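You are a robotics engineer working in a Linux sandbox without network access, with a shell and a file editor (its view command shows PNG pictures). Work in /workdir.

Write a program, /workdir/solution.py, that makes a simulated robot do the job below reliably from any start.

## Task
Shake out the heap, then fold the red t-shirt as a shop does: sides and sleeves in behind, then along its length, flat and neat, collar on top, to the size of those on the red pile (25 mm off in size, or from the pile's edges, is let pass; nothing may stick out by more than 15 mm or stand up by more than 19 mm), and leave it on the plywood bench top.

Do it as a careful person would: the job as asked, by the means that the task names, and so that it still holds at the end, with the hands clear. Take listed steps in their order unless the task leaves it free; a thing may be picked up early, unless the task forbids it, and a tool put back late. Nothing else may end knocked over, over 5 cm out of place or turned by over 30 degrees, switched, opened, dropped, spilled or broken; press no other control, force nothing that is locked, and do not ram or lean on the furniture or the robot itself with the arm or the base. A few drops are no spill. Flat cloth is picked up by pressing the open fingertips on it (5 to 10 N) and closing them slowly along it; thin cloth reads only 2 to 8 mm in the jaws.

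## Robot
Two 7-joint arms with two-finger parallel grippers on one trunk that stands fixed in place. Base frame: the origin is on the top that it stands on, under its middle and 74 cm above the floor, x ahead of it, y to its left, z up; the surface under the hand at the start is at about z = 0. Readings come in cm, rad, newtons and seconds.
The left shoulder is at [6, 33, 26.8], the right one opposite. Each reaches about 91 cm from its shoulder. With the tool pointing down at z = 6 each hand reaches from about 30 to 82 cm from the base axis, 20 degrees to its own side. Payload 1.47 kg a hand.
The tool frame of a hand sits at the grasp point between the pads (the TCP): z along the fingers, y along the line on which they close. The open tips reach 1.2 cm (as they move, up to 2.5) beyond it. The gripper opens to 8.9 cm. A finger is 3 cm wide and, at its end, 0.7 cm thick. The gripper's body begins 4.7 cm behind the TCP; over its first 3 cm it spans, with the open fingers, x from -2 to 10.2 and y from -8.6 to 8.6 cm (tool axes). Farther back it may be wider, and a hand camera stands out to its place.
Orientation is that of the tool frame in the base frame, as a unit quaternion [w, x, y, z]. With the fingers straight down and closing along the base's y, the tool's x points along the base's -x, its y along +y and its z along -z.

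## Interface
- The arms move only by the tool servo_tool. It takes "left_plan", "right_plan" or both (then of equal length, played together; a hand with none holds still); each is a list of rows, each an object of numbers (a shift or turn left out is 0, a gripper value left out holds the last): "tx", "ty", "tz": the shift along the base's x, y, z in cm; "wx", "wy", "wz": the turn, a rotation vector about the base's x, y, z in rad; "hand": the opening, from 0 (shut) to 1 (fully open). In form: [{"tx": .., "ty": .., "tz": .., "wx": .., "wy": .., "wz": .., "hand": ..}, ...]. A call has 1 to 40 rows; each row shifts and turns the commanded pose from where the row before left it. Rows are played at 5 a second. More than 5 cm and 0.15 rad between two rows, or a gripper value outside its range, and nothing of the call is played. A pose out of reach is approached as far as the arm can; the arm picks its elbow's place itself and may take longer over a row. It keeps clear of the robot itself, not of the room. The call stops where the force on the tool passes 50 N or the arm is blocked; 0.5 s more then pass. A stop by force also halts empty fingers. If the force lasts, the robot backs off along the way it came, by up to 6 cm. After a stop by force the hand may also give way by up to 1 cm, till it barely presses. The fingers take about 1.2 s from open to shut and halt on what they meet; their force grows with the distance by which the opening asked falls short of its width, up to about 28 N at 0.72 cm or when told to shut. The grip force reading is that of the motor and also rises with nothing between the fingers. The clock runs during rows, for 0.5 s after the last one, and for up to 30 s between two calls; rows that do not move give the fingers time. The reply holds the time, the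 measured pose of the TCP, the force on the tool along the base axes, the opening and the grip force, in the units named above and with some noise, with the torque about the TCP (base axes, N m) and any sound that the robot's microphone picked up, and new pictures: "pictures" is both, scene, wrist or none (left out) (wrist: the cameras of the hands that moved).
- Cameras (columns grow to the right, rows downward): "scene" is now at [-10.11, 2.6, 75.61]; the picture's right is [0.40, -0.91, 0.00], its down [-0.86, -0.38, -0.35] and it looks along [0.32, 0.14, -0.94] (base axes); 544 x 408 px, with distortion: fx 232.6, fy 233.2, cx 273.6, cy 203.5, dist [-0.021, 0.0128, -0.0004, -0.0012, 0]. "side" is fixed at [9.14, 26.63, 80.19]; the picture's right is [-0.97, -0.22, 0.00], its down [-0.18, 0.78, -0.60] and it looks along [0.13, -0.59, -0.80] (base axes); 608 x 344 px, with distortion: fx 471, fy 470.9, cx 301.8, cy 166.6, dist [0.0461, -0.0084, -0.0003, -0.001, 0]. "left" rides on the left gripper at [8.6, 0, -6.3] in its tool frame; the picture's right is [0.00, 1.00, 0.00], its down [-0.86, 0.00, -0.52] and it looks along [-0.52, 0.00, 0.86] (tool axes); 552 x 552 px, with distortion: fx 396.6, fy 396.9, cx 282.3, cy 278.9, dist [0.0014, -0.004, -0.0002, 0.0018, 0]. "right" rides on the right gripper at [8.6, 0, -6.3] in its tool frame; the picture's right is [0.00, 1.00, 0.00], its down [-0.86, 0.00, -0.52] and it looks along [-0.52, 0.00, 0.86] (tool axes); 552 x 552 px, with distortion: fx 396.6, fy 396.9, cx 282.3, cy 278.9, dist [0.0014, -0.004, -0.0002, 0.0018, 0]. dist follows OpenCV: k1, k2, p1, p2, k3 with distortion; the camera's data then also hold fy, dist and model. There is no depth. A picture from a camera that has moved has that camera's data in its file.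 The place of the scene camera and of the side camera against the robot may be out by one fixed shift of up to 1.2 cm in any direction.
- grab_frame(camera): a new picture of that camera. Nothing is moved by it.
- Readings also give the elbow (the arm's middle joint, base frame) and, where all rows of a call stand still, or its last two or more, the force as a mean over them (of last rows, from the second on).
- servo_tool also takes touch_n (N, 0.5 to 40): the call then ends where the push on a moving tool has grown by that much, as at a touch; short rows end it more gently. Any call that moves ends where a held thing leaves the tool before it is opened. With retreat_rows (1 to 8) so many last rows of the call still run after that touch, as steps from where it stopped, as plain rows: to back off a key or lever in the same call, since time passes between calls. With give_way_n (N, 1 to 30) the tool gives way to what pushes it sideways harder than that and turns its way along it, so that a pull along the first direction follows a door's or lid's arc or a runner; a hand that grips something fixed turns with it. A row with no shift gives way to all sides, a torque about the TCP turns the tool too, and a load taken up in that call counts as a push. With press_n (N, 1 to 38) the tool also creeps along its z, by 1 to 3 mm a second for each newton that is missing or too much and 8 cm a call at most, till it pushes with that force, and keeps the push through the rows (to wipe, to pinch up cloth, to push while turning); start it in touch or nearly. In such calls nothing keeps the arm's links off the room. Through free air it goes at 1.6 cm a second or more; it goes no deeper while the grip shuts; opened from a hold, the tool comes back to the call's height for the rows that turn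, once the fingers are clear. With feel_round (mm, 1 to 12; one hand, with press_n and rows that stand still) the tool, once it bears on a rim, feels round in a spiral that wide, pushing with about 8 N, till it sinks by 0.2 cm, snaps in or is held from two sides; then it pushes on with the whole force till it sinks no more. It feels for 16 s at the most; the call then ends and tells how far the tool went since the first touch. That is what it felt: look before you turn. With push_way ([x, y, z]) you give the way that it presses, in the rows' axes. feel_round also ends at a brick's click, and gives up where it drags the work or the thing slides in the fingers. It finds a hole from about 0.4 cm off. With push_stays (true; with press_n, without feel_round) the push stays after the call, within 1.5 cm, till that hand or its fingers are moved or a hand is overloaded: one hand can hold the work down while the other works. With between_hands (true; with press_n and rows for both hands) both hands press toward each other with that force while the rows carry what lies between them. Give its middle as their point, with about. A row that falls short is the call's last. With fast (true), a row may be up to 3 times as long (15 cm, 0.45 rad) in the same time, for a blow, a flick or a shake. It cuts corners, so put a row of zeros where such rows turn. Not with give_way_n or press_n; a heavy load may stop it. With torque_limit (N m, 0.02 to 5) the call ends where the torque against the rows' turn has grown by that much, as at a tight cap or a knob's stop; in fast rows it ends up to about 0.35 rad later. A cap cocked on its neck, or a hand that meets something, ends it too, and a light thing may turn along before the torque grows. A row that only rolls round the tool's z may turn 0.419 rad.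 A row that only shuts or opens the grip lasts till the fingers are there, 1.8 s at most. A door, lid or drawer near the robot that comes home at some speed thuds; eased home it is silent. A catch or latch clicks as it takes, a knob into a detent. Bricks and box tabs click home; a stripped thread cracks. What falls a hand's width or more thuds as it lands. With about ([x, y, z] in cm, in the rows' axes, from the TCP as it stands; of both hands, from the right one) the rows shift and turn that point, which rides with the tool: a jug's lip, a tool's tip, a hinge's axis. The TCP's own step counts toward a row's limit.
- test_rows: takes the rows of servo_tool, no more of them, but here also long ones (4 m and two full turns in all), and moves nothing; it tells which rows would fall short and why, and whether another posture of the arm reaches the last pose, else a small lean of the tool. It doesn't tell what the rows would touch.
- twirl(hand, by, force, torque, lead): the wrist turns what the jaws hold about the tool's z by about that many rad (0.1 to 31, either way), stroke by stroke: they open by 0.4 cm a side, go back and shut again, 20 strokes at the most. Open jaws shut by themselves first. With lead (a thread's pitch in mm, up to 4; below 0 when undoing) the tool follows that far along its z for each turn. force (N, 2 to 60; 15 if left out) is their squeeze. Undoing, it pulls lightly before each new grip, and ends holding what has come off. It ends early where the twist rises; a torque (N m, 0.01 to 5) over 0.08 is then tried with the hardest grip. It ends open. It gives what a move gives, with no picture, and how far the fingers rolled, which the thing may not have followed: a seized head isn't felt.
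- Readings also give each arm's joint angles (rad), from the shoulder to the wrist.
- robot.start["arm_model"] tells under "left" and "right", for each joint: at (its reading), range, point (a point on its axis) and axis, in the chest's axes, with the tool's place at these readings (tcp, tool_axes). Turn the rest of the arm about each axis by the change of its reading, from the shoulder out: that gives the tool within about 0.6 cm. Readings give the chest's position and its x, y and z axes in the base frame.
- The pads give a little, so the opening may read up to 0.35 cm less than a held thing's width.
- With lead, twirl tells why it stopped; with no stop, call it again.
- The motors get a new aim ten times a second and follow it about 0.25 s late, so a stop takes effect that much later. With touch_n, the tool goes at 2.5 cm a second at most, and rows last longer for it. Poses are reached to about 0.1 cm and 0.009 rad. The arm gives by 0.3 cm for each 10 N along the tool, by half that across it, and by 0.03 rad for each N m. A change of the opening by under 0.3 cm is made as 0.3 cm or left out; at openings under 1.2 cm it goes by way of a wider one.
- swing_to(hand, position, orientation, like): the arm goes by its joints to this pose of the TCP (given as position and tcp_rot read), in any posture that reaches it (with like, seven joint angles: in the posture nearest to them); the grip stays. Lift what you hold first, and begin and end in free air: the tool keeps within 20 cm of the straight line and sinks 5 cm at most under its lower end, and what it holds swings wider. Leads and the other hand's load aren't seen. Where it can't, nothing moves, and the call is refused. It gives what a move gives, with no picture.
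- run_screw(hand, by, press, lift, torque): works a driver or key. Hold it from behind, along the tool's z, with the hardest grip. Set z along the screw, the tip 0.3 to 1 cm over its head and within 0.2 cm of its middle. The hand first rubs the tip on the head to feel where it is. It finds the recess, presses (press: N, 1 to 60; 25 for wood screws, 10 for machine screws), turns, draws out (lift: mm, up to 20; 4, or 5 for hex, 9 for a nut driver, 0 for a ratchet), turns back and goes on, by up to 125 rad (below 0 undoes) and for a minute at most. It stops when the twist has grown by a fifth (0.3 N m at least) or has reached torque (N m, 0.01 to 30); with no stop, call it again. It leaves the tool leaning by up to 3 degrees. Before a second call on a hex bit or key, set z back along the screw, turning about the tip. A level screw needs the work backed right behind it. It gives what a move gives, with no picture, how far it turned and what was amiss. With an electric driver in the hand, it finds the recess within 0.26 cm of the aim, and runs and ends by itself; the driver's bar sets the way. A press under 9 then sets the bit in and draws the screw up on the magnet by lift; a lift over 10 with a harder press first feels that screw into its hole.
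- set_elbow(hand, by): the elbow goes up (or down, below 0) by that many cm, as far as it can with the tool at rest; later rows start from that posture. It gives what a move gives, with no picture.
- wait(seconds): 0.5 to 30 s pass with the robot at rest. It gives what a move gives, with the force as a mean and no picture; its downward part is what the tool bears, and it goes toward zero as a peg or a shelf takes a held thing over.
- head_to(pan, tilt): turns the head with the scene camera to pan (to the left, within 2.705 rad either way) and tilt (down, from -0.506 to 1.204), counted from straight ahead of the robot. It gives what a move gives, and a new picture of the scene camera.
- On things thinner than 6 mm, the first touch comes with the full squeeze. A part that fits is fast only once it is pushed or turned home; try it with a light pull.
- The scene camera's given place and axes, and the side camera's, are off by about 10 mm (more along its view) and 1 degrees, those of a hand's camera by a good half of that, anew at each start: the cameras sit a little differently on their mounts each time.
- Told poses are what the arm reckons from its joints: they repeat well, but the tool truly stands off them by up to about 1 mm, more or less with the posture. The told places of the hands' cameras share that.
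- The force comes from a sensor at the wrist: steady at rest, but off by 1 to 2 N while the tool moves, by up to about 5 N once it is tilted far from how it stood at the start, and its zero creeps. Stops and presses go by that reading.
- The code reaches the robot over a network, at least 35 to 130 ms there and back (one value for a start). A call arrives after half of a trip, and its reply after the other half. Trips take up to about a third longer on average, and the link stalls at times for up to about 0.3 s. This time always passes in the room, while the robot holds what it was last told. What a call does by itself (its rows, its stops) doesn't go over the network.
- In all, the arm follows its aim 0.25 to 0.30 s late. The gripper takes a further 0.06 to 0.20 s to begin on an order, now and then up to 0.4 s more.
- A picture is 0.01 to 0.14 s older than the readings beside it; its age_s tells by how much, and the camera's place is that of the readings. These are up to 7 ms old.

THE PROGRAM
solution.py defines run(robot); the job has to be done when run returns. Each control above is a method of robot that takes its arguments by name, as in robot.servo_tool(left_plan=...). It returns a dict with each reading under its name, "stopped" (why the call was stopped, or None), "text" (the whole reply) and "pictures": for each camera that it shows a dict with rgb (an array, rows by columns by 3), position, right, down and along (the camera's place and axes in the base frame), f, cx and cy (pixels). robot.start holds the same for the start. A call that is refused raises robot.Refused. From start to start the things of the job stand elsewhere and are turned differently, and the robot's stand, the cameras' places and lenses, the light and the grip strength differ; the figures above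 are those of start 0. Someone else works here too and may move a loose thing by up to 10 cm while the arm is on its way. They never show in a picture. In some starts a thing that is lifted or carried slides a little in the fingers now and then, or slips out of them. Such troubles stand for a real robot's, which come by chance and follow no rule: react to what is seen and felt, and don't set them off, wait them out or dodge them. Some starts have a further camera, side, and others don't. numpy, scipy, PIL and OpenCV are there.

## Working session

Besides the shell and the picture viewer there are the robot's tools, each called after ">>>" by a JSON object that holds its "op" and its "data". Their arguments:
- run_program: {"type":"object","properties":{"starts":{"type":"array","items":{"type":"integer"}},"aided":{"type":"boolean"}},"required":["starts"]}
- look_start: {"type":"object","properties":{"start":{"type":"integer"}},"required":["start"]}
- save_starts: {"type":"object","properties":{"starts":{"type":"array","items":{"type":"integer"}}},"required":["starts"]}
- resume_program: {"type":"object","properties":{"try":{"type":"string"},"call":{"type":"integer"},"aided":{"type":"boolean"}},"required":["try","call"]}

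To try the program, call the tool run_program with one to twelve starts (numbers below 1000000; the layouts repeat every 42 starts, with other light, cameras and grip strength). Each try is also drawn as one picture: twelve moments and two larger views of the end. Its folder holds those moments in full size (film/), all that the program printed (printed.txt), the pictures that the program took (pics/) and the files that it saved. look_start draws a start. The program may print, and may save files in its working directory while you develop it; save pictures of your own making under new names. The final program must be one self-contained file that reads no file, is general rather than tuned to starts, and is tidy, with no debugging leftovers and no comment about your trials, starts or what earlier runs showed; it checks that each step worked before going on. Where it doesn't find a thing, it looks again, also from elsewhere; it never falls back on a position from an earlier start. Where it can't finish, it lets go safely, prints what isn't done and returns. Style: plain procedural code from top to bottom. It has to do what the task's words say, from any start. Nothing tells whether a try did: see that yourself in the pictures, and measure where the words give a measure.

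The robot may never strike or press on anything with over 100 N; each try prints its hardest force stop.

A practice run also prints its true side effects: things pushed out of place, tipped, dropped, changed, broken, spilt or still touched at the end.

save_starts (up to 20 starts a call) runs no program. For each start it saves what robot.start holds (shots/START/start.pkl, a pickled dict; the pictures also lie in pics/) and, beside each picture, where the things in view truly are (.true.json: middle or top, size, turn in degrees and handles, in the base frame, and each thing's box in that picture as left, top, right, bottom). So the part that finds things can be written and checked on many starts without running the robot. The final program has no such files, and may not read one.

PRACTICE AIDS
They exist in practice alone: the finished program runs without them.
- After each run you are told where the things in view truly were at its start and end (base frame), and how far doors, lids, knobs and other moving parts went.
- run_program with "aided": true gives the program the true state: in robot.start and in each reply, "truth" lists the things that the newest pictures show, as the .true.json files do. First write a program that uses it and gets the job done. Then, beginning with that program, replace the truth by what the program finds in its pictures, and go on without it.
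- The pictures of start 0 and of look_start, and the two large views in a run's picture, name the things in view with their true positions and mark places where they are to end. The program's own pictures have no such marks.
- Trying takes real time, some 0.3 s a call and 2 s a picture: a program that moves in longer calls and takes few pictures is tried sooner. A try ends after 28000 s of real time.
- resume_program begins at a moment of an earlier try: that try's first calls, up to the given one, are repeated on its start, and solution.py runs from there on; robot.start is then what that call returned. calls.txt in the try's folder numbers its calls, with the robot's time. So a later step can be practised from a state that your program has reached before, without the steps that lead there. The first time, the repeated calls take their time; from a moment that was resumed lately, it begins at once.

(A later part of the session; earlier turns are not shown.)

```bash
cd /workdir; ls dev dev/p; cat dev/p/0_head.py dev/p/1_arms.py
```

```text
dev:
base.py
col.py
devhead.py
e1.py
e2.py
e3.py
fitnull.py
gaps.py
kin.py
lg.py
lib0.py
lib1.py
looks.py
mk.sh
mm.sh
mock.py
mock0.py
mont.py
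old_4_cloth.py
p
patch_full.py
patch_survey.py
replay.py
scenes0.png
scenes16.png
scenes32.png
summ.py
t.png
t1.py
x_full.py
x_pinch.py
x_survey.py

dev/p:
0_head.py
1_arms.py
2_eyes.py
3_survey.py
4_cloth.py
"""Shake out the red t-shirt and fold it to the size of the shirts on the red pile.

Lengths are in cm, places in the base frame.
"""
import cv2
import numpy as np
from scipy.spatial.transform import Rotation

HANDS = ("left", "right")
SIDE = {"left": 1, "right": -1}
OTHER = {"left": "right", "right": "left"}
UP = np.array([0.0, 0.0, 1.0])
FULL_OPENING = 8.88
LENGTH, BODY_WIDTH, SLEEVE_SPAN, SLEEVE_HEIGHT = 62.0, 44.0, 64.0, 50.0   # the t-shirt's cut, roughly

NOW = {}    # the robot's latest readings
ROOM = {}   # what is known of the bench and the things on it


class Mishap(Exception):
    """A step did not work; the text says how."""


def unit(v):
    return v / (np.linalg.norm(v, axis=-1, keepdims=True) + 1e-9)


def dot(a, b):
    return (a * b).sum(-1)


def over(v):
    return np.maximum(v, 0.0)


def angle(a, b):
    return np.degrees(np.arccos(np.clip(dot(unit(np.asarray(a, float)), unit(np.asarray(b, float))), -1, 1)))


def at_height(p, z):
    return np.array([p[0], p[1], z], float)


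# ---------------------------------------------------------------- choosing poses

def tool_axes(yaw, tilt, roll):
    """The fingers lean by tilt toward the heading yaw; at roll 0 the camera is on that side."""
    angles = np.stack(np.broadcast_arrays(yaw, 180.0 - tilt, roll + 180.0), -1).reshape(-1, 3)
    return Rotation.from_euler("ZYZ", angles, degrees=True).as_matrix()


AXES = np.concatenate([tool_axes(np.arange(0, 360, 10), 0, 0),
                       tool_axes(*np.meshgrid(np.arange(0, 360, 15), np.arange(13, 105, 13), np.arange(0, 360, 30)))])
CAMERA_SIDE, JAW_LINE, FINGERS = AXES[:, :, 0], AXES[:, :, 1], AXES[:, :, 2]
HAND_BALLS = np.array([[0, 0, -24.6], [0, 0, -18], [0, 0, -12], [-6, 0, -11], [10, 0, -8], [0, 4, -6], [0, -4, -6], [0, 0, -0.5]])
BALL_RADII = np.array([7.0, 7.5, 9.5, 7.5, 6.5, 6.0, 5.5, 5.0, 5.0, 3.0, 3.5, 3.0, 3.0, 1.5])


def shoulder_of(hand):
    return np.array([6.0, 33.0 * SIDE[hand], 26.8])


def arm_balls(hand, elbow, wrist, p, R):
    """The middles of balls that cover an arm, from the shoulder to the fingers."""
    upper = [shoulder_of(hand) + t * (elbow - shoulder_of(hand)) for t in (0.3, 0.65, 1)]
    lower = [elbow + t * (wrist - elbow) for t in (0.35, 0.7, 1)]
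    return np.concatenate([np.stack(upper + lower, -2), p[..., None, :] + HAND_BALLS @ np.swapaxes(R, -1, -2)], -2)


def into_walls(balls):
    radii = BALL_RADII[:, None]
    return (over(ROOM["low"] + radii - balls) + over(balls + radii - ROOM["high"])).max((-1, -2))


def into_things(balls):
    return sum(over(BALL_RADII - np.linalg.norm(over(low - balls) + over(balls - high), axis=-1))[..., 3:].max(-1)
               for low, high in ROOM["boxes"].values())


def into_each_other(balls, others):
    squares = dot(balls, balls)[..., None] - 2 * balls @ np.swapaxes(others, -1, -2) + dot(others, others)[..., None, :]
    gaps = np.sqrt(over(squares)) - BALL_RADII[:, None] - BALL_RADII
    return over(2.0 - gaps.min((-1, -2)))


def posture(hand, p, R):
    """For tool poses, with the elbow up: the arm's balls, the span from shoulder to wrist and the joint angles."""
    upper_arm, forearm = 29.77, 35.12
    along = R[..., 2]
    reach = p - 24.65 * along - shoulder_of(hand)
    fore, offset = unit(p - shoulder_of(hand)) - 0.5 * UP, 0.0
    for _ in range(8):
        offset = unit(offset + 2.0 * unit(fore - dot(fore, along)[..., None] * along))
        wrist = reach - 7.6 * offset
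        span = np.linalg.norm(wrist, axis=-1)
        out = unit(wrist * [1, 1, 0])
        s = np.clip(span, 8.0, upper_arm + forearm - 0.04)
        rise = np.arcsin(wrist[..., 2] / span) + np.arccos((upper_arm ** 2 + s * s - forearm ** 2) / (2 * upper_arm * s))
        pitch = rise - np.arccos((s * s - upper_arm ** 2 - forearm ** 2) / (2 * upper_arm * forearm)) - 0.2225
        fore = np.cos(pitch)[..., None] * out + np.sin(pitch)[..., None] * UP
    elbow = upper_arm * (np.cos(rise)[..., None] * out + np.sin(rise)[..., None] * UP)
    hinge, across = np.cross(along, offset), np.cross(out, UP)
    sense = -SIDE[hand]
    joints = np.stack([sense * np.arctan2(out[..., 1], out[..., 0]), 1.3935 - rise, 0 * rise, rise - pitch + 0.1775,
                       sense * np.arctan2(dot(np.cross(across, hinge), fore), dot(across, hinge)),
                       np.arccos(np.clip(dot(fore, along), -1, 1)),
                       sense * np.arctan2(dot(np.cross(offset, R[..., 0]), along), dot(offset, R[..., 0]))], -1)
    return arm_balls(hand, shoulder_of(hand) + elbow, shoulder_of(hand) + wrist, p, R), span, joints


def strain(hand, p, R):
    """How far tool poses go beyond the arm's easy range or into the room and its things; with their balls and joint angles."""
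    balls, span, joints = posture(hand, p, R)
    cost = into_walls(balls) + into_things(balls) + over(span - 62.5) + over(21.0 - span)
    cost += 0.3 * over(-3.0 - balls[..., 2, 0]) + 0.2 * over(24.0 - np.linalg.norm((balls[..., 5, :] - shoulder_of(hand))[..., :2], axis=-1))
    cost += 10 * (over(abs(joints[..., [0, 4, 6]]) - [2.2, 2.0, 2.5]).sum(-1) + over(abs(joints[..., 5] - 1.45) - 0.9))
    return cost, balls, joints


def options_at(hand, point, dislike, offset, count):
    """The best poses that bring the tool's point offset to point. dislike rates each of AXES, in degrees."""
    allowed = dislike < dislike.min() + 90
    R = AXES[allowed]
    p = np.asarray(point, float) - R @ np.asarray(offset, float)
    cost, balls, joints = strain(hand, p, R)
    cost = dislike[allowed] + 25 * cost + 3 * abs(joints[:, 6])
    best = np.argsort(cost)[:count]
    return {"p": p[best], "R": R[best], "cost": cost[best], "balls": balls[best], "joints": joints[best]}


def easiest_way(hand, stations, others, effort):
    """Which of the options to take at each station, for little strain and little joint travel, clear of the other arm."""
    before, total, links = posture(hand, *pose(hand))[2][None], np.zeros(1), []
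    before[0, 6] = NOW[hand + "_joint angles"][6]
    for station, other in zip(stations, others):
        joints = station["joints"]
        costs = total + effort * (dot(joints, joints)[:, None] - 2 * joints @ before.T + dot(before, before))
        links.append(costs.argmin(1))
        before, total = joints, costs.min(1) + station["cost"] + (0 if other is None else 25 * into_each_other(station["balls"], other))
    picks = [total.argmin()]
    for link in links[:0:-1]:
        picks.insert(0, link[picks[0]])
    return picks


def choose_poses(ways, dislikes, offset=(0, 0, 0), effort=3.0):
    """Legs that lead a point of each tool through the points of its way. dislikes holds, by hand, a rating for each point."""
    stations = {hand: [options_at(hand, *at, offset, 300) for at in zip(ways[hand], dislikes[hand])] for hand in ways}
    count = len(next(iter(ways.values())))
    balls = {hand: [None if hand in ways else posture(hand, *pose(hand))[0]] * count for hand in HANDS}
    legs = [{} for _ in range(count)]
    for hand in (list(ways) * 2)[:2 * len(ways) - 1]:
        for k, pick in enumerate(easiest_way(hand, stations[hand], balls[OTHER[hand]], effort)):
            legs[k][hand], balls[hand][k] = (stations[hand][k]["p"][pick], stations[hand][k]["R"][pick]), stations[hand][k]["balls"][pick]
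    return legs


def choose_pose(hand, point, dislike, offset=(0, 0, 0)):
    station = options_at(hand, point, dislike, offset, 100)
    pick = easiest_way(hand, [station], [None], 3.0)[0]
    return station["p"][pick], station["R"][pick]


def off_line(directions, line):
    return 90 - abs(90 - angle(directions, line))


def easy_pose(hand, point):
    """A pose with the fingers as far down as is easy and the camera on the side away from the shoulder."""
    out = unit((np.asarray(point) - shoulder_of(hand)) * [1, 1, 0])
    return choose_pose(hand, point, 0.5 * angle(FINGERS, -UP) + off_line(JAW_LINE, np.cross(out, UP)))


def rest_pose(hand):
    return easy_pose(hand, (43.0, 31.0 * SIDE[hand], 34.0))


# ---------------------------------------------------------------- moving

DETOURS = np.array([[0, 0, 0], [6, 0, 0], [13, 0, 0], [-7, 0, 0], [0, 0, 10], [4, 10, 0], [4, -10, 0]], float)


def pose(hand):
    w, x, y, z = NOW[hand + "_tcp_rot"]
    return np.array(NOW[hand + "_position"], float), Rotation.from_quat([x, y, z, w]).as_matrix()


def shifted(hand, by):
    p, R = pose(hand)
    return p + by, R


def holds(hand):
    return 0.1 < NOW[hand + "_grip_width"] < 2.5 and NOW[hand + "_grasp_force"] > 8


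def turn_about(axis, angles):
    K = np.cross(np.eye(3), axis)
    return np.eye(3) + np.sin(angles)[..., None, None] * K + (1 - np.cos(angles))[..., None, None] * (K @ K)


def chain(hand, joints):
    """For rows of joint angles: the tool's pose, and a point on each joint's axis and that axis."""
    model = ROOM["arms"][hand]
    R, t = np.eye(3), np.zeros((len(joints), 3)) + NOW["chest position"]
    points, axes = [], []
    for point, axis, change in zip(np.array(model["point"]), unit(np.array(model["axis"])), (joints - model["at"]).T):
        points.append(t + R @ point)
        R = R @ turn_about(axis, change)
        axes.append(R @ axis)
        t = points[-1] - R @ point
    return t + R @ np.array(model["tcp"]), R @ np.transpose(model["tool_axes"]), np.stack(points, 1), np.stack(axes, 1)


def rehearse(hand, joints, p, R):
    """Follow paths as the arm's servo does. Gives, along each, the joint angles, the balls and the shortfall."""
    joints = np.tile(joints, (len(p), 1))
    low, high = np.transpose(ROOM["arms"][hand]["range"])
    trace = []
    for k in range(p.shape[1]):
        for _ in range(2):
            tcp, axes_now, points, axes = chain(hand, joints)
            error = np.c_[p[:, k] - tcp, 15 * np.cross(axes_now, R[:, k], axis=1).sum(-1)]
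            J = np.concatenate([np.cross(axes, tcp[:, None] - points), 30 * axes], -1)
            step = J @ np.linalg.solve(J.swapaxes(1, 2) @ J + np.eye(6), error[..., None])
            joints = np.clip(joints + np.clip(step[..., 0], -0.4, 0.4), low + 0.1, high - 0.03)
        trace.append((joints, arm_balls(hand, points[:, 3], points[:, 5], p[:, k], R[:, k]), np.linalg.norm(error, axis=1)))
    return [np.stack(item, 1) for item in zip(*trace)]


def route(start, goal, detour, long_way, n):
    """n + 1 poses from start to goal, bent aside by detour, the tool rolling the short or the long way round."""
    t = np.linspace(0, 1, n + 1)
    p = start[0] + np.outer(t, goal[0] - start[0]) + np.outer(4 * t * (1 - t), detour)
    fingers = start[1][:, 2], goal[1][:, 2]
    leaning = turn_about(unit(np.cross(*fingers)), t * np.radians(angle(*fingers))) @ start[1]
    rest = leaning[-1].T @ goal[1]
    roll = np.arctan2(rest[1, 0], rest[0, 0])
    return p, leaning @ turn_about(UP, t * (roll - long_way * np.copysign(2 * np.pi, roll)))


def row_count(way, step):
    p, R = way
    turn = np.sqrt(((R[1:] - R[:-1]) ** 2).sum((1, 2)) / 2).max() * (len(p) - 1)
    return int(np.ceil(max(np.linalg.norm(np.diff(p, axis=0), axis=1).max() * (len(p) - 1) / step, turn / 0.33, 0.01) - 1e-6))


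def plan_leg(at, joints, leg):
    """The rows of one leg for both hands. at and joints, the state before it, are brought up to date."""
    goal = {hand: leg.get(hand, at[hand]) for hand in HANDS}
    ways, traces, costs = {}, {}, {}
    for hand in HANDS:
        free = hand in leg and "step" not in leg
        rolls = (0, 1) if dot(at[hand][1][:, 0], goal[hand][1][:, 0]) < 0.5 else (0,)
        ways[hand] = [(detour, long_way) for detour in DETOURS[:None if free else 1] for long_way in rolls]
    n = 1 + max(row_count(route(at[hand], goal[hand], *ways[hand][-1], 12), 7.0) for hand in HANDS)
    for hand in HANDS:
        p, R = map(np.array, zip(*[route(at[hand], goal[hand], *way, n) for way in ways[hand]]))
        traces[hand] = _, balls, short = rehearse(hand, joints[hand], p[:, 1:], R[:, 1:])
        trouble = 3 * into_walls(balls) + into_things(balls) + over(short - 1.0) + 0.3 * over(-6.0 - balls[..., 2, 0])
        costs[hand] = trouble.sum(1) + [0.06 * np.linalg.norm(detour) + long_way for detour, long_way in ways[hand]]
    clash = into_each_other(traces["left"][1][:, None], traces["right"][1][None]).sum(-1)
    total = costs["left"][:, None] + costs["right"] + clash
    best = dict(zip(HANDS, np.unravel_index(total.argmin(), total.shape)))
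    n = max([leg.get("rows", 1)] + [row_count(route(at[hand], goal[hand], *ways[hand][best[hand]], 12), leg.get("step", 9.0)) for hand in HANDS])
    rows = {}
    for hand in HANDS:
        depth = into_walls(traces[hand][1][best[hand]])
        log_plan(hand, depth, traces[hand][2][best[hand]], traces[hand][1][best[hand]], clash[best['left'], best['right']], ways[hand][best[hand]])  # DEV
        if depth.max() > max(3.0, depth[0] + 0.5):
            raise Mishap(f"the {hand} arm has no room")
        p, R = route(at[hand], goal[hand], *ways[hand][best[hand]], n)
        steps = np.c_[np.diff(p, axis=0), Rotation.from_matrix(R[1:] @ R[:-1].swapaxes(1, 2)).as_rotvec()]
        rows[hand] = [dict(zip(("tx", "ty", "tz", "wx", "wy", "wz"), step)) for step in steps.tolist()]
        if hand in leg.get("open", {}):
            rows[hand][0]["hand"] = float(leg["open"][hand] / FULL_OPENING)
        at[hand], joints[hand] = goal[hand], traces[hand][0][best[hand], -1]
    return rows


def move(robot, *legs, pictures="none", **options):
    """Play legs one after the other and return the new pictures.

    A leg holds a pose under each moving hand's name. It may hold "open" (the opening, by hand), "rows" (their least
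    number) and "step" (cm a row; such a leg is kept straight).
    """
    at = {hand: pose(hand) for hand in HANDS}
    joints = {hand: np.array(NOW[hand + "_joint angles"]) for hand in HANDS}
    plans = {hand: [] for hand in HANDS if any(hand in leg or hand in leg.get("open", {}) for leg in legs)}
    for leg in legs:
        rows = plan_leg(at, joints, leg)
        for hand in plans:
            plans[hand] += rows[hand]
    count = max(map(len, plans.values()))
    for first in range(0, count, 40):
        part = {hand + "_plan": rows[first:first + 40] for hand, rows in plans.items()}
        fast = any(np.linalg.norm([row["tx"], row["ty"], row["tz"]]) > 4.99
                   or np.linalg.norm([row["wx"], row["wy"], row["wz"]]) > 0.149 for rows in part.values() for row in rows)
        NOW.update(robot.servo_tool(**part, **options, fast=fast, pictures=pictures if first + 40 >= count else "none"))
        if NOW["stopped"] and not ("touch_n" in options and "as much as was asked" in NOW["stopped"]):
            raise Mishap("a move " + NOW["stopped"].split(";")[0])
    return {name: dict(picture, name=name, readings=dict(NOW, pictures=None)) for name, picture in NOW["pictures"].items()}


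def unwind(robot, hands=HANDS):
    """Swing arms to their places of rest, into the posture with the elbow up and the wrist unwound."""
    for hand in sorted(hands, key=lambda hand: SIDE[hand] * pose(hand)[0][1]):
        p, R = rest_pose(hand)
        x, y, z, w = Rotation.from_matrix(R).as_quat().tolist()
        NOW.update(robot.swing_to(hand=hand, position=p.tolist(), orientation=[w, x, y, z], like=posture(hand, p, R)[2].tolist()))
```

```bash
cd /workdir; cat dev/p/4_cloth.py
```

```text
# ---------------------------------------------------------------- handling cloth

TIPS = np.array([0.0, 0.0, 2.4])   # where the fingers end, in the tool frame
AHEAD, LEFT = np.eye(3)[:2]


def tips(hand):
    p, R = pose(hand)
    return p + R @ TIPS


def holding(fingers, weight=0.3):
    """A rating of AXES for a hand that holds cloth: the fingers about along the given way, the camera not beneath them."""
    return weight * angle(FINGERS, fingers) + 40 * over(-CAMERA_SIDE[:, 2])


def lead(keys, step):
    """Legs of one row each that lead the fingertips through keys. A key holds a point by hand, and may hold a rating of AXES."""
    hands = [hand for hand in HANDS if hand in keys[0]]
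    ways, dislikes = {hand: [tips(hand)] for hand in hands}, {hand: [] for hand in hands}
    for key in keys:
        count = int(max(np.linalg.norm(key[hand] - ways[hand][-1]) for hand in hands) / key.get("step", step)) + 1
        for hand in hands:
            ways[hand] += list(np.linspace(ways[hand][-1], key[hand], count + 1)[1:])
            dislikes[hand] += [key.get("rating", holding(-UP))] * count
    return [dict(leg, step=14.0) for leg in choose_poses({hand: ways[hand][1:] for hand in hands}, dislikes, TIPS, 120.0)]


def let_go(*hands):
    """Legs that open hands a little."""
    return [{"open": dict.fromkeys(hands, 3.5), "rows": 3}]


def release(*hands):
    """Legs that open hands and draw them away from the cloth."""
    return let_go(*hands) + [dict({hand: shifted(hand, 7 * UP - 4 * pose(hand)[1][:, 2]) for hand in hands}, step=4.0)]


def look_down(robot, middle, first=()):
    """Two pictures from above of the bench round y = middle. The legs first are played beforehand."""
    eyes, dislikes = {}, {}
    for hand in HANDS:
        eyes[hand] = [np.array([45.0, middle + 18.0 * SIDE[hand], 56.0])]
        gaze = np.array([0.5 * ROOM["side_fold"] + 10.0, middle + 15.0 * SIDE[hand], 0.0]) - eyes[hand][0]
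        dislikes[hand] = [2 * angle(GAZE, gaze) + 0.6 * off_line(JAW_LINE, AHEAD)]
    return list(move(robot, *first, *choose_poses(eyes, dislikes, LENS), pictures="wrist").values())


def look_at(robot, hand, near, first=()):
    """A picture from above of the bench round near. The legs first are played beforehand."""
    eye = at_height(near + 11.0 * AHEAD + 9.0 * SIDE[hand] * LEFT, 52.0)
    dislike = 2 * angle(GAZE, at_height(near + 4.0 * AHEAD, 0.0) - eye) + 0.3 * off_line(JAW_LINE, LEFT)
    other = next((leg[OTHER[hand]] for leg in first[::-1] if OTHER[hand] in leg), pose(OTHER[hand]))
    station = options_at(hand, eye, dislike, LENS, 300)
    pick = easiest_way(hand, [station], [posture(OTHER[hand], *other)[0]], 3.0)[0]
    return [move(robot, *first, {hand: (station["p"][pick], station["R"][pick])}, pictures="wrist")[hand]]


def shirt_in(pictures):
    """The points of the bench that the shirt covers, those of its rim, and how much of the bench round each of these it covers."""
    points = grid(np.arange(5.0, ROOM["far"] + 8, 0.25), np.arange(*ROOM["ends"], 0.25), 0.5)
    low, high = ROOM["boxes"]["pile"]
    on_pile = ((points > low - 1.5) & (points < high + 1.5)).all(-1)
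    parts = blobs(cleaned((merged(pictures, red, points) > 0.45) & ~on_pile, 3), 1000)
    if not parts:
        raise Mishap("the shirt was not seen")
    mask = parts[0].astype(np.uint8)
    columns, rows = max(cv2.findContours(mask, cv2.RETR_EXTERNAL, cv2.CHAIN_APPROX_NONE)[0], key=len)[:, 0].T
    disc = cv2.getStructuringElement(cv2.MORPH_ELLIPSE, (41, 41)).astype(np.float32)
    fill = cv2.filter2D(mask.astype(np.float32), -1, disc / disc.sum(), borderType=cv2.BORDER_CONSTANT)
    points[..., 2] = 0.0
    return {"points": points[parts[0]], "rim": points[rows, columns], "fill": fill[rows, columns], "pictures": pictures}


def corner_of(shirt, way):
    """The corner of the lying shirt that is farthest along way, the sharper the better, and the direction from it inward."""
    tip = shirt["rim"][(shirt["rim"] @ unit(np.asarray(way, float)) - 14 * shirt["fill"]).argmax()]
    return tip, unit(shirt["points"][np.linalg.norm(shirt["points"] - tip, axis=1) < 6.0].mean(0) - tip)


def pinch(robot, grips, opening=4.5):
    """Pick up cloth from the bench, and tell whether it is held. grips gives, by hand, the place and the line of the jaws."""
    upright = 0.6 * angle(FINGERS, -UP) + 2000 * abs(JAW_LINE[:, 2]) + 200 * over(-0.3 - CAMERA_SIDE[:, 2])
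    ways = {hand: [at_height(point, 0.7)] for hand, (point, _) in grips.items()}
    dislikes = {hand: [upright + 1.5 * off_line(JAW_LINE, line)] for hand, (_, line) in grips.items()}
    poses = {hand: (p + 1.5 * abs(R[2, 0]) * UP, R) for hand, (p, R) in choose_poses(ways, dislikes, TIPS)[0].items()}
    move(robot, dict({hand: (p + 9 * UP, R) for hand, (p, R) in poses.items()}, open=dict.fromkeys(grips, opening)),
         dict({hand: (p + 2 * UP, R) for hand, (p, R) in poses.items()}, step=4.0), dict(poses, step=2.0), pictures=DEV.get('pics', 'none'))
    try:  # DEV
        move(robot, {"rows": 2}, {"open": dict.fromkeys(grips, 0.0)}, {}, press_n=7.0, push_way=[0, 0, -1], pictures=DEV.get('pics', 'none'))
    except robot.Refused:  # DEV
        for hand in grips: move(robot, {"rows": 2}, {"open": {hand: 0.0}}, {}, press_n=7.0, push_way=[0, 0, -1], pictures=DEV.get('pics', 'none'))  # DEV
    return all(map(holds, grips))


def take_corner(robot, hand, near, way, first):
    """Take with one hand the corner of the lying shirt, close to near, that is farthest along way."""
    for _ in range(3):
        tip, inward = corner_of(shirt_in(look_at(robot, hand, near, first)), way)
        log('  corner', tip, inward)  # DEV
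        if np.linalg.norm((tip - near)[:2]) > 32:
            raise Mishap("the shirt's corner does not lie where it was put down")
        if pinch(robot, {hand: (tip + 2.8 * inward, np.cross(UP, inward))}):
            ROOM["newest"] = hand
            log_grip(hand)  # DEV
            return tip
        near, first = tip, release(hand)
    raise Mishap("the fingers did not catch the shirt's corner")


# ---------------------------------------------------------------- shaking out

def pick_up(robot):
    """Take a part of the heap that sticks out far and that a hand gets at easily. Gives that hand."""
    shirt = shirt_in(look_down(robot, 0.5 * ROOM["middle"], release(*HANDS)))
    choices = []
    for turn in np.radians(np.arange(0, 360, 20)):
        tip, inward = corner_of(shirt, [np.cos(turn), np.sin(turn), 0])
        point = tip + 3.0 * inward
        bulk = (np.linalg.norm(shirt["points"] - tip, axis=1) < 7.0).sum() / 16
        bulk += sum(over(40 - 6 * np.linalg.norm(point - missed)) for missed in ROOM["missed"])
        for hand in HANDS:
            cost = strain(hand, *easy_pose(hand, at_height(point, 3.0)))[0] + 0.2 * over(25 - point[0])
            choices.append((bulk + 10 * cost + 0.2 * np.linalg.norm(point - shoulder_of(hand)), hand, point, inward))
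    _, hand, point, inward = min(choices, key=lambda choice: choice[0])
    ROOM["missed"].append(point)
    move(robot, {OTHER[hand]: rest_pose(OTHER[hand])})
    if not pinch(robot, {hand: (point, np.cross(UP, inward))}, 6.0):
        raise Mishap("the fingers did not catch the heap")
    ROOM["missed"].clear()
    return hand


def take_lowest(robot, holder):
    """Let the shirt hang from one hand, trail its lowest end onto the bench and take that with the other.

    Gives about how much cloth there is between the hands.
    """
    hand, side = OTHER[holder], SIDE[holder]
    end = np.array([min(56.0, ROOM["far"] - 9.0), np.clip(ROOM["middle"] + 26.0 * side, *ROOM["free"] + [6, -6]), 0.0])
    start = np.array([27.0, np.clip(end[1] - 44.0 * side, -20.0, 20.0), 0.0])
    travel = end - start
    wait = np.array([45.0, start[1] - 34.0 * side, 40.0])
    way = [at_height(0.5 * (tips(holder) + start), max(45.0, tips(holder)[2])), at_height(start, 84.0), at_height(start, 82.0),
           at_height(start + 0.7 * travel, 82.0 - 0.62 * np.linalg.norm(travel)), at_height(end, 34.0)]
    first = let_go(hand) + lead([{holder: point, hand: wait} for point in way], 8.0)
    tip = take_corner(robot, hand, start + 10 * unit(travel), -travel, first)
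    return np.linalg.norm(end - tip) + 34.0


def level(span, x, y, z):
    """A key with both hands level, span apart."""
    return {hand: np.array([x, y + SIDE[hand] * span / 2, z]) for hand in HANDS}


def shake(robot, span, y, z):
    """Raise the shirt in both hands, span apart at first, draw it taut and shake it.

    Gives the length of the held edge, and how deep the shirt hangs near each hand.
    """
    move(robot, *lead([level(span, 45.0, y, z), dict(level(span + 16, 45.0, y, z), step=99.0)], 8.0)[:-1])
    apart = {hand: shifted(hand, min(14.0, 42.0 - span / 2) * SIDE[hand] * LEFT) for hand in HANDS}
    scene = move(robot, dict(apart, step=0.5), touch_n=3.0, pictures="scene")["scene"]
    length, depths = np.linalg.norm(tips("left") - tips("right")), {}
    for hand in HANDS:
        drop, inward = np.meshgrid(np.arange(4.0, 50.0), np.arange(12.0, 22.0))
        seen = sample(scene, red(scene), tips(hand) - inward[..., None] * SIDE[hand] * LEFT - drop[..., None] * UP)
        depths[hand] = np.median(np.where(seen > 0.5, drop, 0).max(1))
    log('  length', length, depths); log_grip('left'); log_grip('right')  # DEV
    jerks = [dict({hand: shifted(hand, -by * SIDE[hand] * LEFT + dz * UP) for hand in HANDS}, step=14.0) for by, dz in ((4, -10), (1, 0))]
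    move(robot, *jerks * 2, {}, pictures=DEV.get('pics', 'none'))
    if not all(map(holds, HANDS)):
        raise Mishap("the shirt slipped while it was shaken")
    return length, depths


def change_grip(robot, hand, span, y, depth, near, way):
    """Lay the shirt, which hangs by depth, with its lowest part toward the robot, and take a corner there with one hand."""
    keys = [level(span, 25.0, y, depth + 4), level(span, 32.0, y, depth - 6), level(span, 52.0, y, depth - 25)]
    move(robot, *lead(keys, 7.0), pictures=DEV.get('pics', 'none'))
    p, R = shifted(hand, -10.0 * SIDE[hand] * LEFT)
    first = [{hand: (p, R), "step": 7.0}] + let_go(hand) + [{hand: (p + 9 * UP - 4 * AHEAD, R), "step": 7.0}]
    take_corner(robot, hand, np.array([26.0, y + near, 0.0]), way, first)


def take_side(robot):
    """Get the shirt, however it lies or is held, into the hands by a hem corner and the sleeve of that side."""
    hem, collar, way, free = ROOM["hem_hand"], ROOM["collar_hand"], ROOM["way"], ROOM["free"]
    if not any(map(holds, HANDS)):
        take_lowest(robot, pick_up(robot))
    holder = ROOM["newest"] if holds(ROOM["newest"]) else OTHER[ROOM["newest"]]
    y = np.clip(0.0, *free + [24, -24])
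    length, depths = shake(robot, np.clip(take_lowest(robot, holder) - 12.0, 40.0, 64.0), y, 58.0)
    if length < 66 or max(depths.values()) < 1.25 * min(depths.values()):
        raise Mishap("the shirt does not hang by a hem corner and the sleeve across from it")
    at_hem = min(HANDS, key=depths.get)
    change_grip(robot, collar, length - 2, y, 44.0, 10.0 * SIDE[at_hem], [-1, 0.15 * SIDE[at_hem], 0])
    if at_hem == collar:
        y = np.clip(-12.0 * way, *free + [24, -24])
        length, depths = shake(robot, 46.0, y, 60.0)
        if min(depths.values()) < 30:
            raise Mishap("the shirt does not hang by its sleeves")
        change_grip(robot, hem, length - 2, y, 49.0, 20.0 * way, [-1, 0.9 * way, 0])


# ---------------------------------------------------------------- folding

def lay_and_fold(robot, span):
    """Lay the shirt, held by a hem corner and the sleeve of that side, away from the robot, and fold that side in."""
    hem, collar, way, fold = ROOM["hem_hand"], ROOM["collar_hand"], ROOM["way"], ROOM["side_fold"]
    flaps = {hem: (BODY_WIDTH - ROOM["size"][1]) / 2 - 1.0, collar: (SLEEVE_SPAN - ROOM["size"][1]) / 2 - 2.0}
    y = {hem: ROOM["middle"] - way * (LENGTH / 2 - 1.5)}
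    y[collar] = y[hem] + way * np.sqrt(span ** 2 - (flaps[collar] - flaps[hem]) ** 2)
    forward = holding(0.8 * AHEAD - UP, 0.6)

    def key(x_hem, z_hem, x_collar, z_collar, shift=0.0, **more):
        return {hem: np.array([x_hem, y[hem] + way * shift, z_hem]), collar: np.array([x_collar, y[collar] + way * shift, z_collar]), **more}

    unfolded = {hand: fold + flaps[hand] for hand in HANDS}
    stop = min(fold + 5.0, ROOM["high"][0] - 3.0)
    keys = [key(25, 65, 24, 65, 4), key(28, 58, 29, 58, 4), key(unfolded[hem] - 44, 39, unfolded[collar] - 46, 39, 3),
            key(unfolded[hem] - 17, 20, unfolded[collar] - 19, 23), key(stop, 5.0, stop, 17.0, rating=forward)]
    for t, h in ((0, 0.75), (0.5, 0.55), (0.85, 0.25), (1, 0)):
        keys.append(key(fold - t * flaps[hem], 2.0 + h * flaps[hem], fold - t * flaps[collar], 2.0 + h * flaps[collar], rating=forward, step=4.5))
    move(robot, *lead(keys, 6.5), pictures=DEV.get('pics', 'none'))


def far_edge(shirt):
    """A point on the lying shirt's far edge, the way along it toward the collar, and the way across, toward the robot."""
    rim = shirt["rim"]
    rows = np.unique(rim[:, 1])
    rows = rows[(rows > rows.min() + 7) & (rows < rows.max() - 9)][::4]
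    slope, offset = np.polyfit(rows, [rim[rim[:, 1] == y, 0].max() for y in rows], 1)
    along = unit(np.array([slope, 1.0, 0.0]))
    return np.array([offset, 0.0, 0.0]), ROOM["way"] * along, np.cross(UP, along)


def take_near_side(robot, shirt):
    """Pinch the hem corner and the sleeve that lie toward the robot."""
    origin, along, across = far_edge(shirt)
    grips = {}
    for hand, way in ((ROOM["hem_hand"], across - along), (ROOM["collar_hand"], across + 0.25 * along)):
        tip, inward = corner_of(shirt, way)
        log('  near corner', hand, tip, inward, 'across', dot(tip - origin, across), 'along', dot(tip - origin, along))  # DEV
        if DEV['var']['jaws'] == 0: grips[hand] = tip + 2.8 * inward, np.cross(UP, inward)  # DEV
        elif DEV['var']['jaws'] == 1: grips[hand] = tip + 1.8 * inward, inward  # DEV
        else: grips[hand] = tip + 2.4 * inward + 0.3 * across, across  # DEV
    if not pinch(robot, grips):
        raise Mishap("the fingers did not catch the shirt's near side")


def fold_near_side(robot, shirt):
    origin, along, across = far_edge(shirt)
    take_near_side(robot, shirt)
    ways = {}
    for hand in HANDS:
        flap = dot(tips(hand) - origin, across) - ROOM["size"][1]
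        ways[hand] = [at_height(tips(hand) - t * flap * across, 2.0 + h * flap) for t, h in ((0.2, 0.35), (0.6, 0.6), (1, 0.7), (1.5, 0.55), (1.85, 0.25), (2, 0))]
        log('  flap', hand, flap)  # DEV
    keys = [{"left": left, "right": right, "rating": holding(DEV['var']['lean'] * across - UP, 0.6)} for left, right in zip(ways["left"], ways["right"])]
    move(robot, *lead(keys, 4.9), pictures=DEV.get('pics', 'none'))


def fold_length(robot, shirt):
    """Take the strip by its shoulders, draw it into place and turn its upper part over onto the lower."""
    shirt = shirt["points"]
    strip = rectangle(shirt)
    along = strip["axis"] * np.sign(strip["axis"][1] * ROOM["way"])
    across = np.cross(UP, along * ROOM["way"])
    top = (shirt @ along).max()
    grips = {}
    for hand, side in ((ROOM["collar_hand"], 1), (ROOM["hem_hand"], -1)):
        lane = shirt[abs((shirt - strip["middle"]) @ across - side * (strip["width"] / 2 - DEV['var']['inset'])) < 0.7]
        grips[hand] = lane[(lane @ along).argmax()] - 2.5 * along, along
    if not pinch(robot, grips, 6.5):
        raise Mishap("the fingers did not catch the shirt's shoulders")
    arm = ROOM["size"][0] - (top - np.mean([tips(hand) @ along for hand in HANDS]))
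    middle = np.array([min(strip["middle"][0], ROOM["far"] - 3.0 - strip["width"] / 2), ROOM["last_fold"], 0.0])
    apart = np.linalg.norm(tips("left") - tips("right"))
    places = {ROOM["collar_hand"]: middle - apart / 2 * AHEAD, ROOM["hem_hand"]: middle + apart / 2 * AHEAD}
    along = ROOM["way"] * LEFT
    log('  strip', strip['length'], strip['width'], 'arm', arm, 'apart', apart)  # DEV
    over_pile = ROOM["way"] * ROOM["last_fold"] + arm > (ROOM["way"] * ROOM["free"]).max()
    high = 19.0 if over_pile else 6.0
    drawn = {hand: places[hand] + along * np.sqrt(arm ** 2 - 0.6 * high ** 2) + high * UP for hand in HANDS}
    peak = max(DEV['var']['peak'], high - 4)
    keys = [{hand: at_height(tips(hand), high - 2) for hand in HANDS}, drawn, drawn]
    for t, h in ((0.5, 1), (-0.3, 1), (-0.7, 0.7), (-0.92, 0.3), (-1, 0)):
        keys.append(dict({hand: places[hand] + t * arm * along + (2.0 + h * peak) * UP for hand in HANDS}, rating=holding(0.5 * along - UP)))
    move(robot, *lead(keys, 5.0), pictures=DEV.get('pics', 'none'))
```

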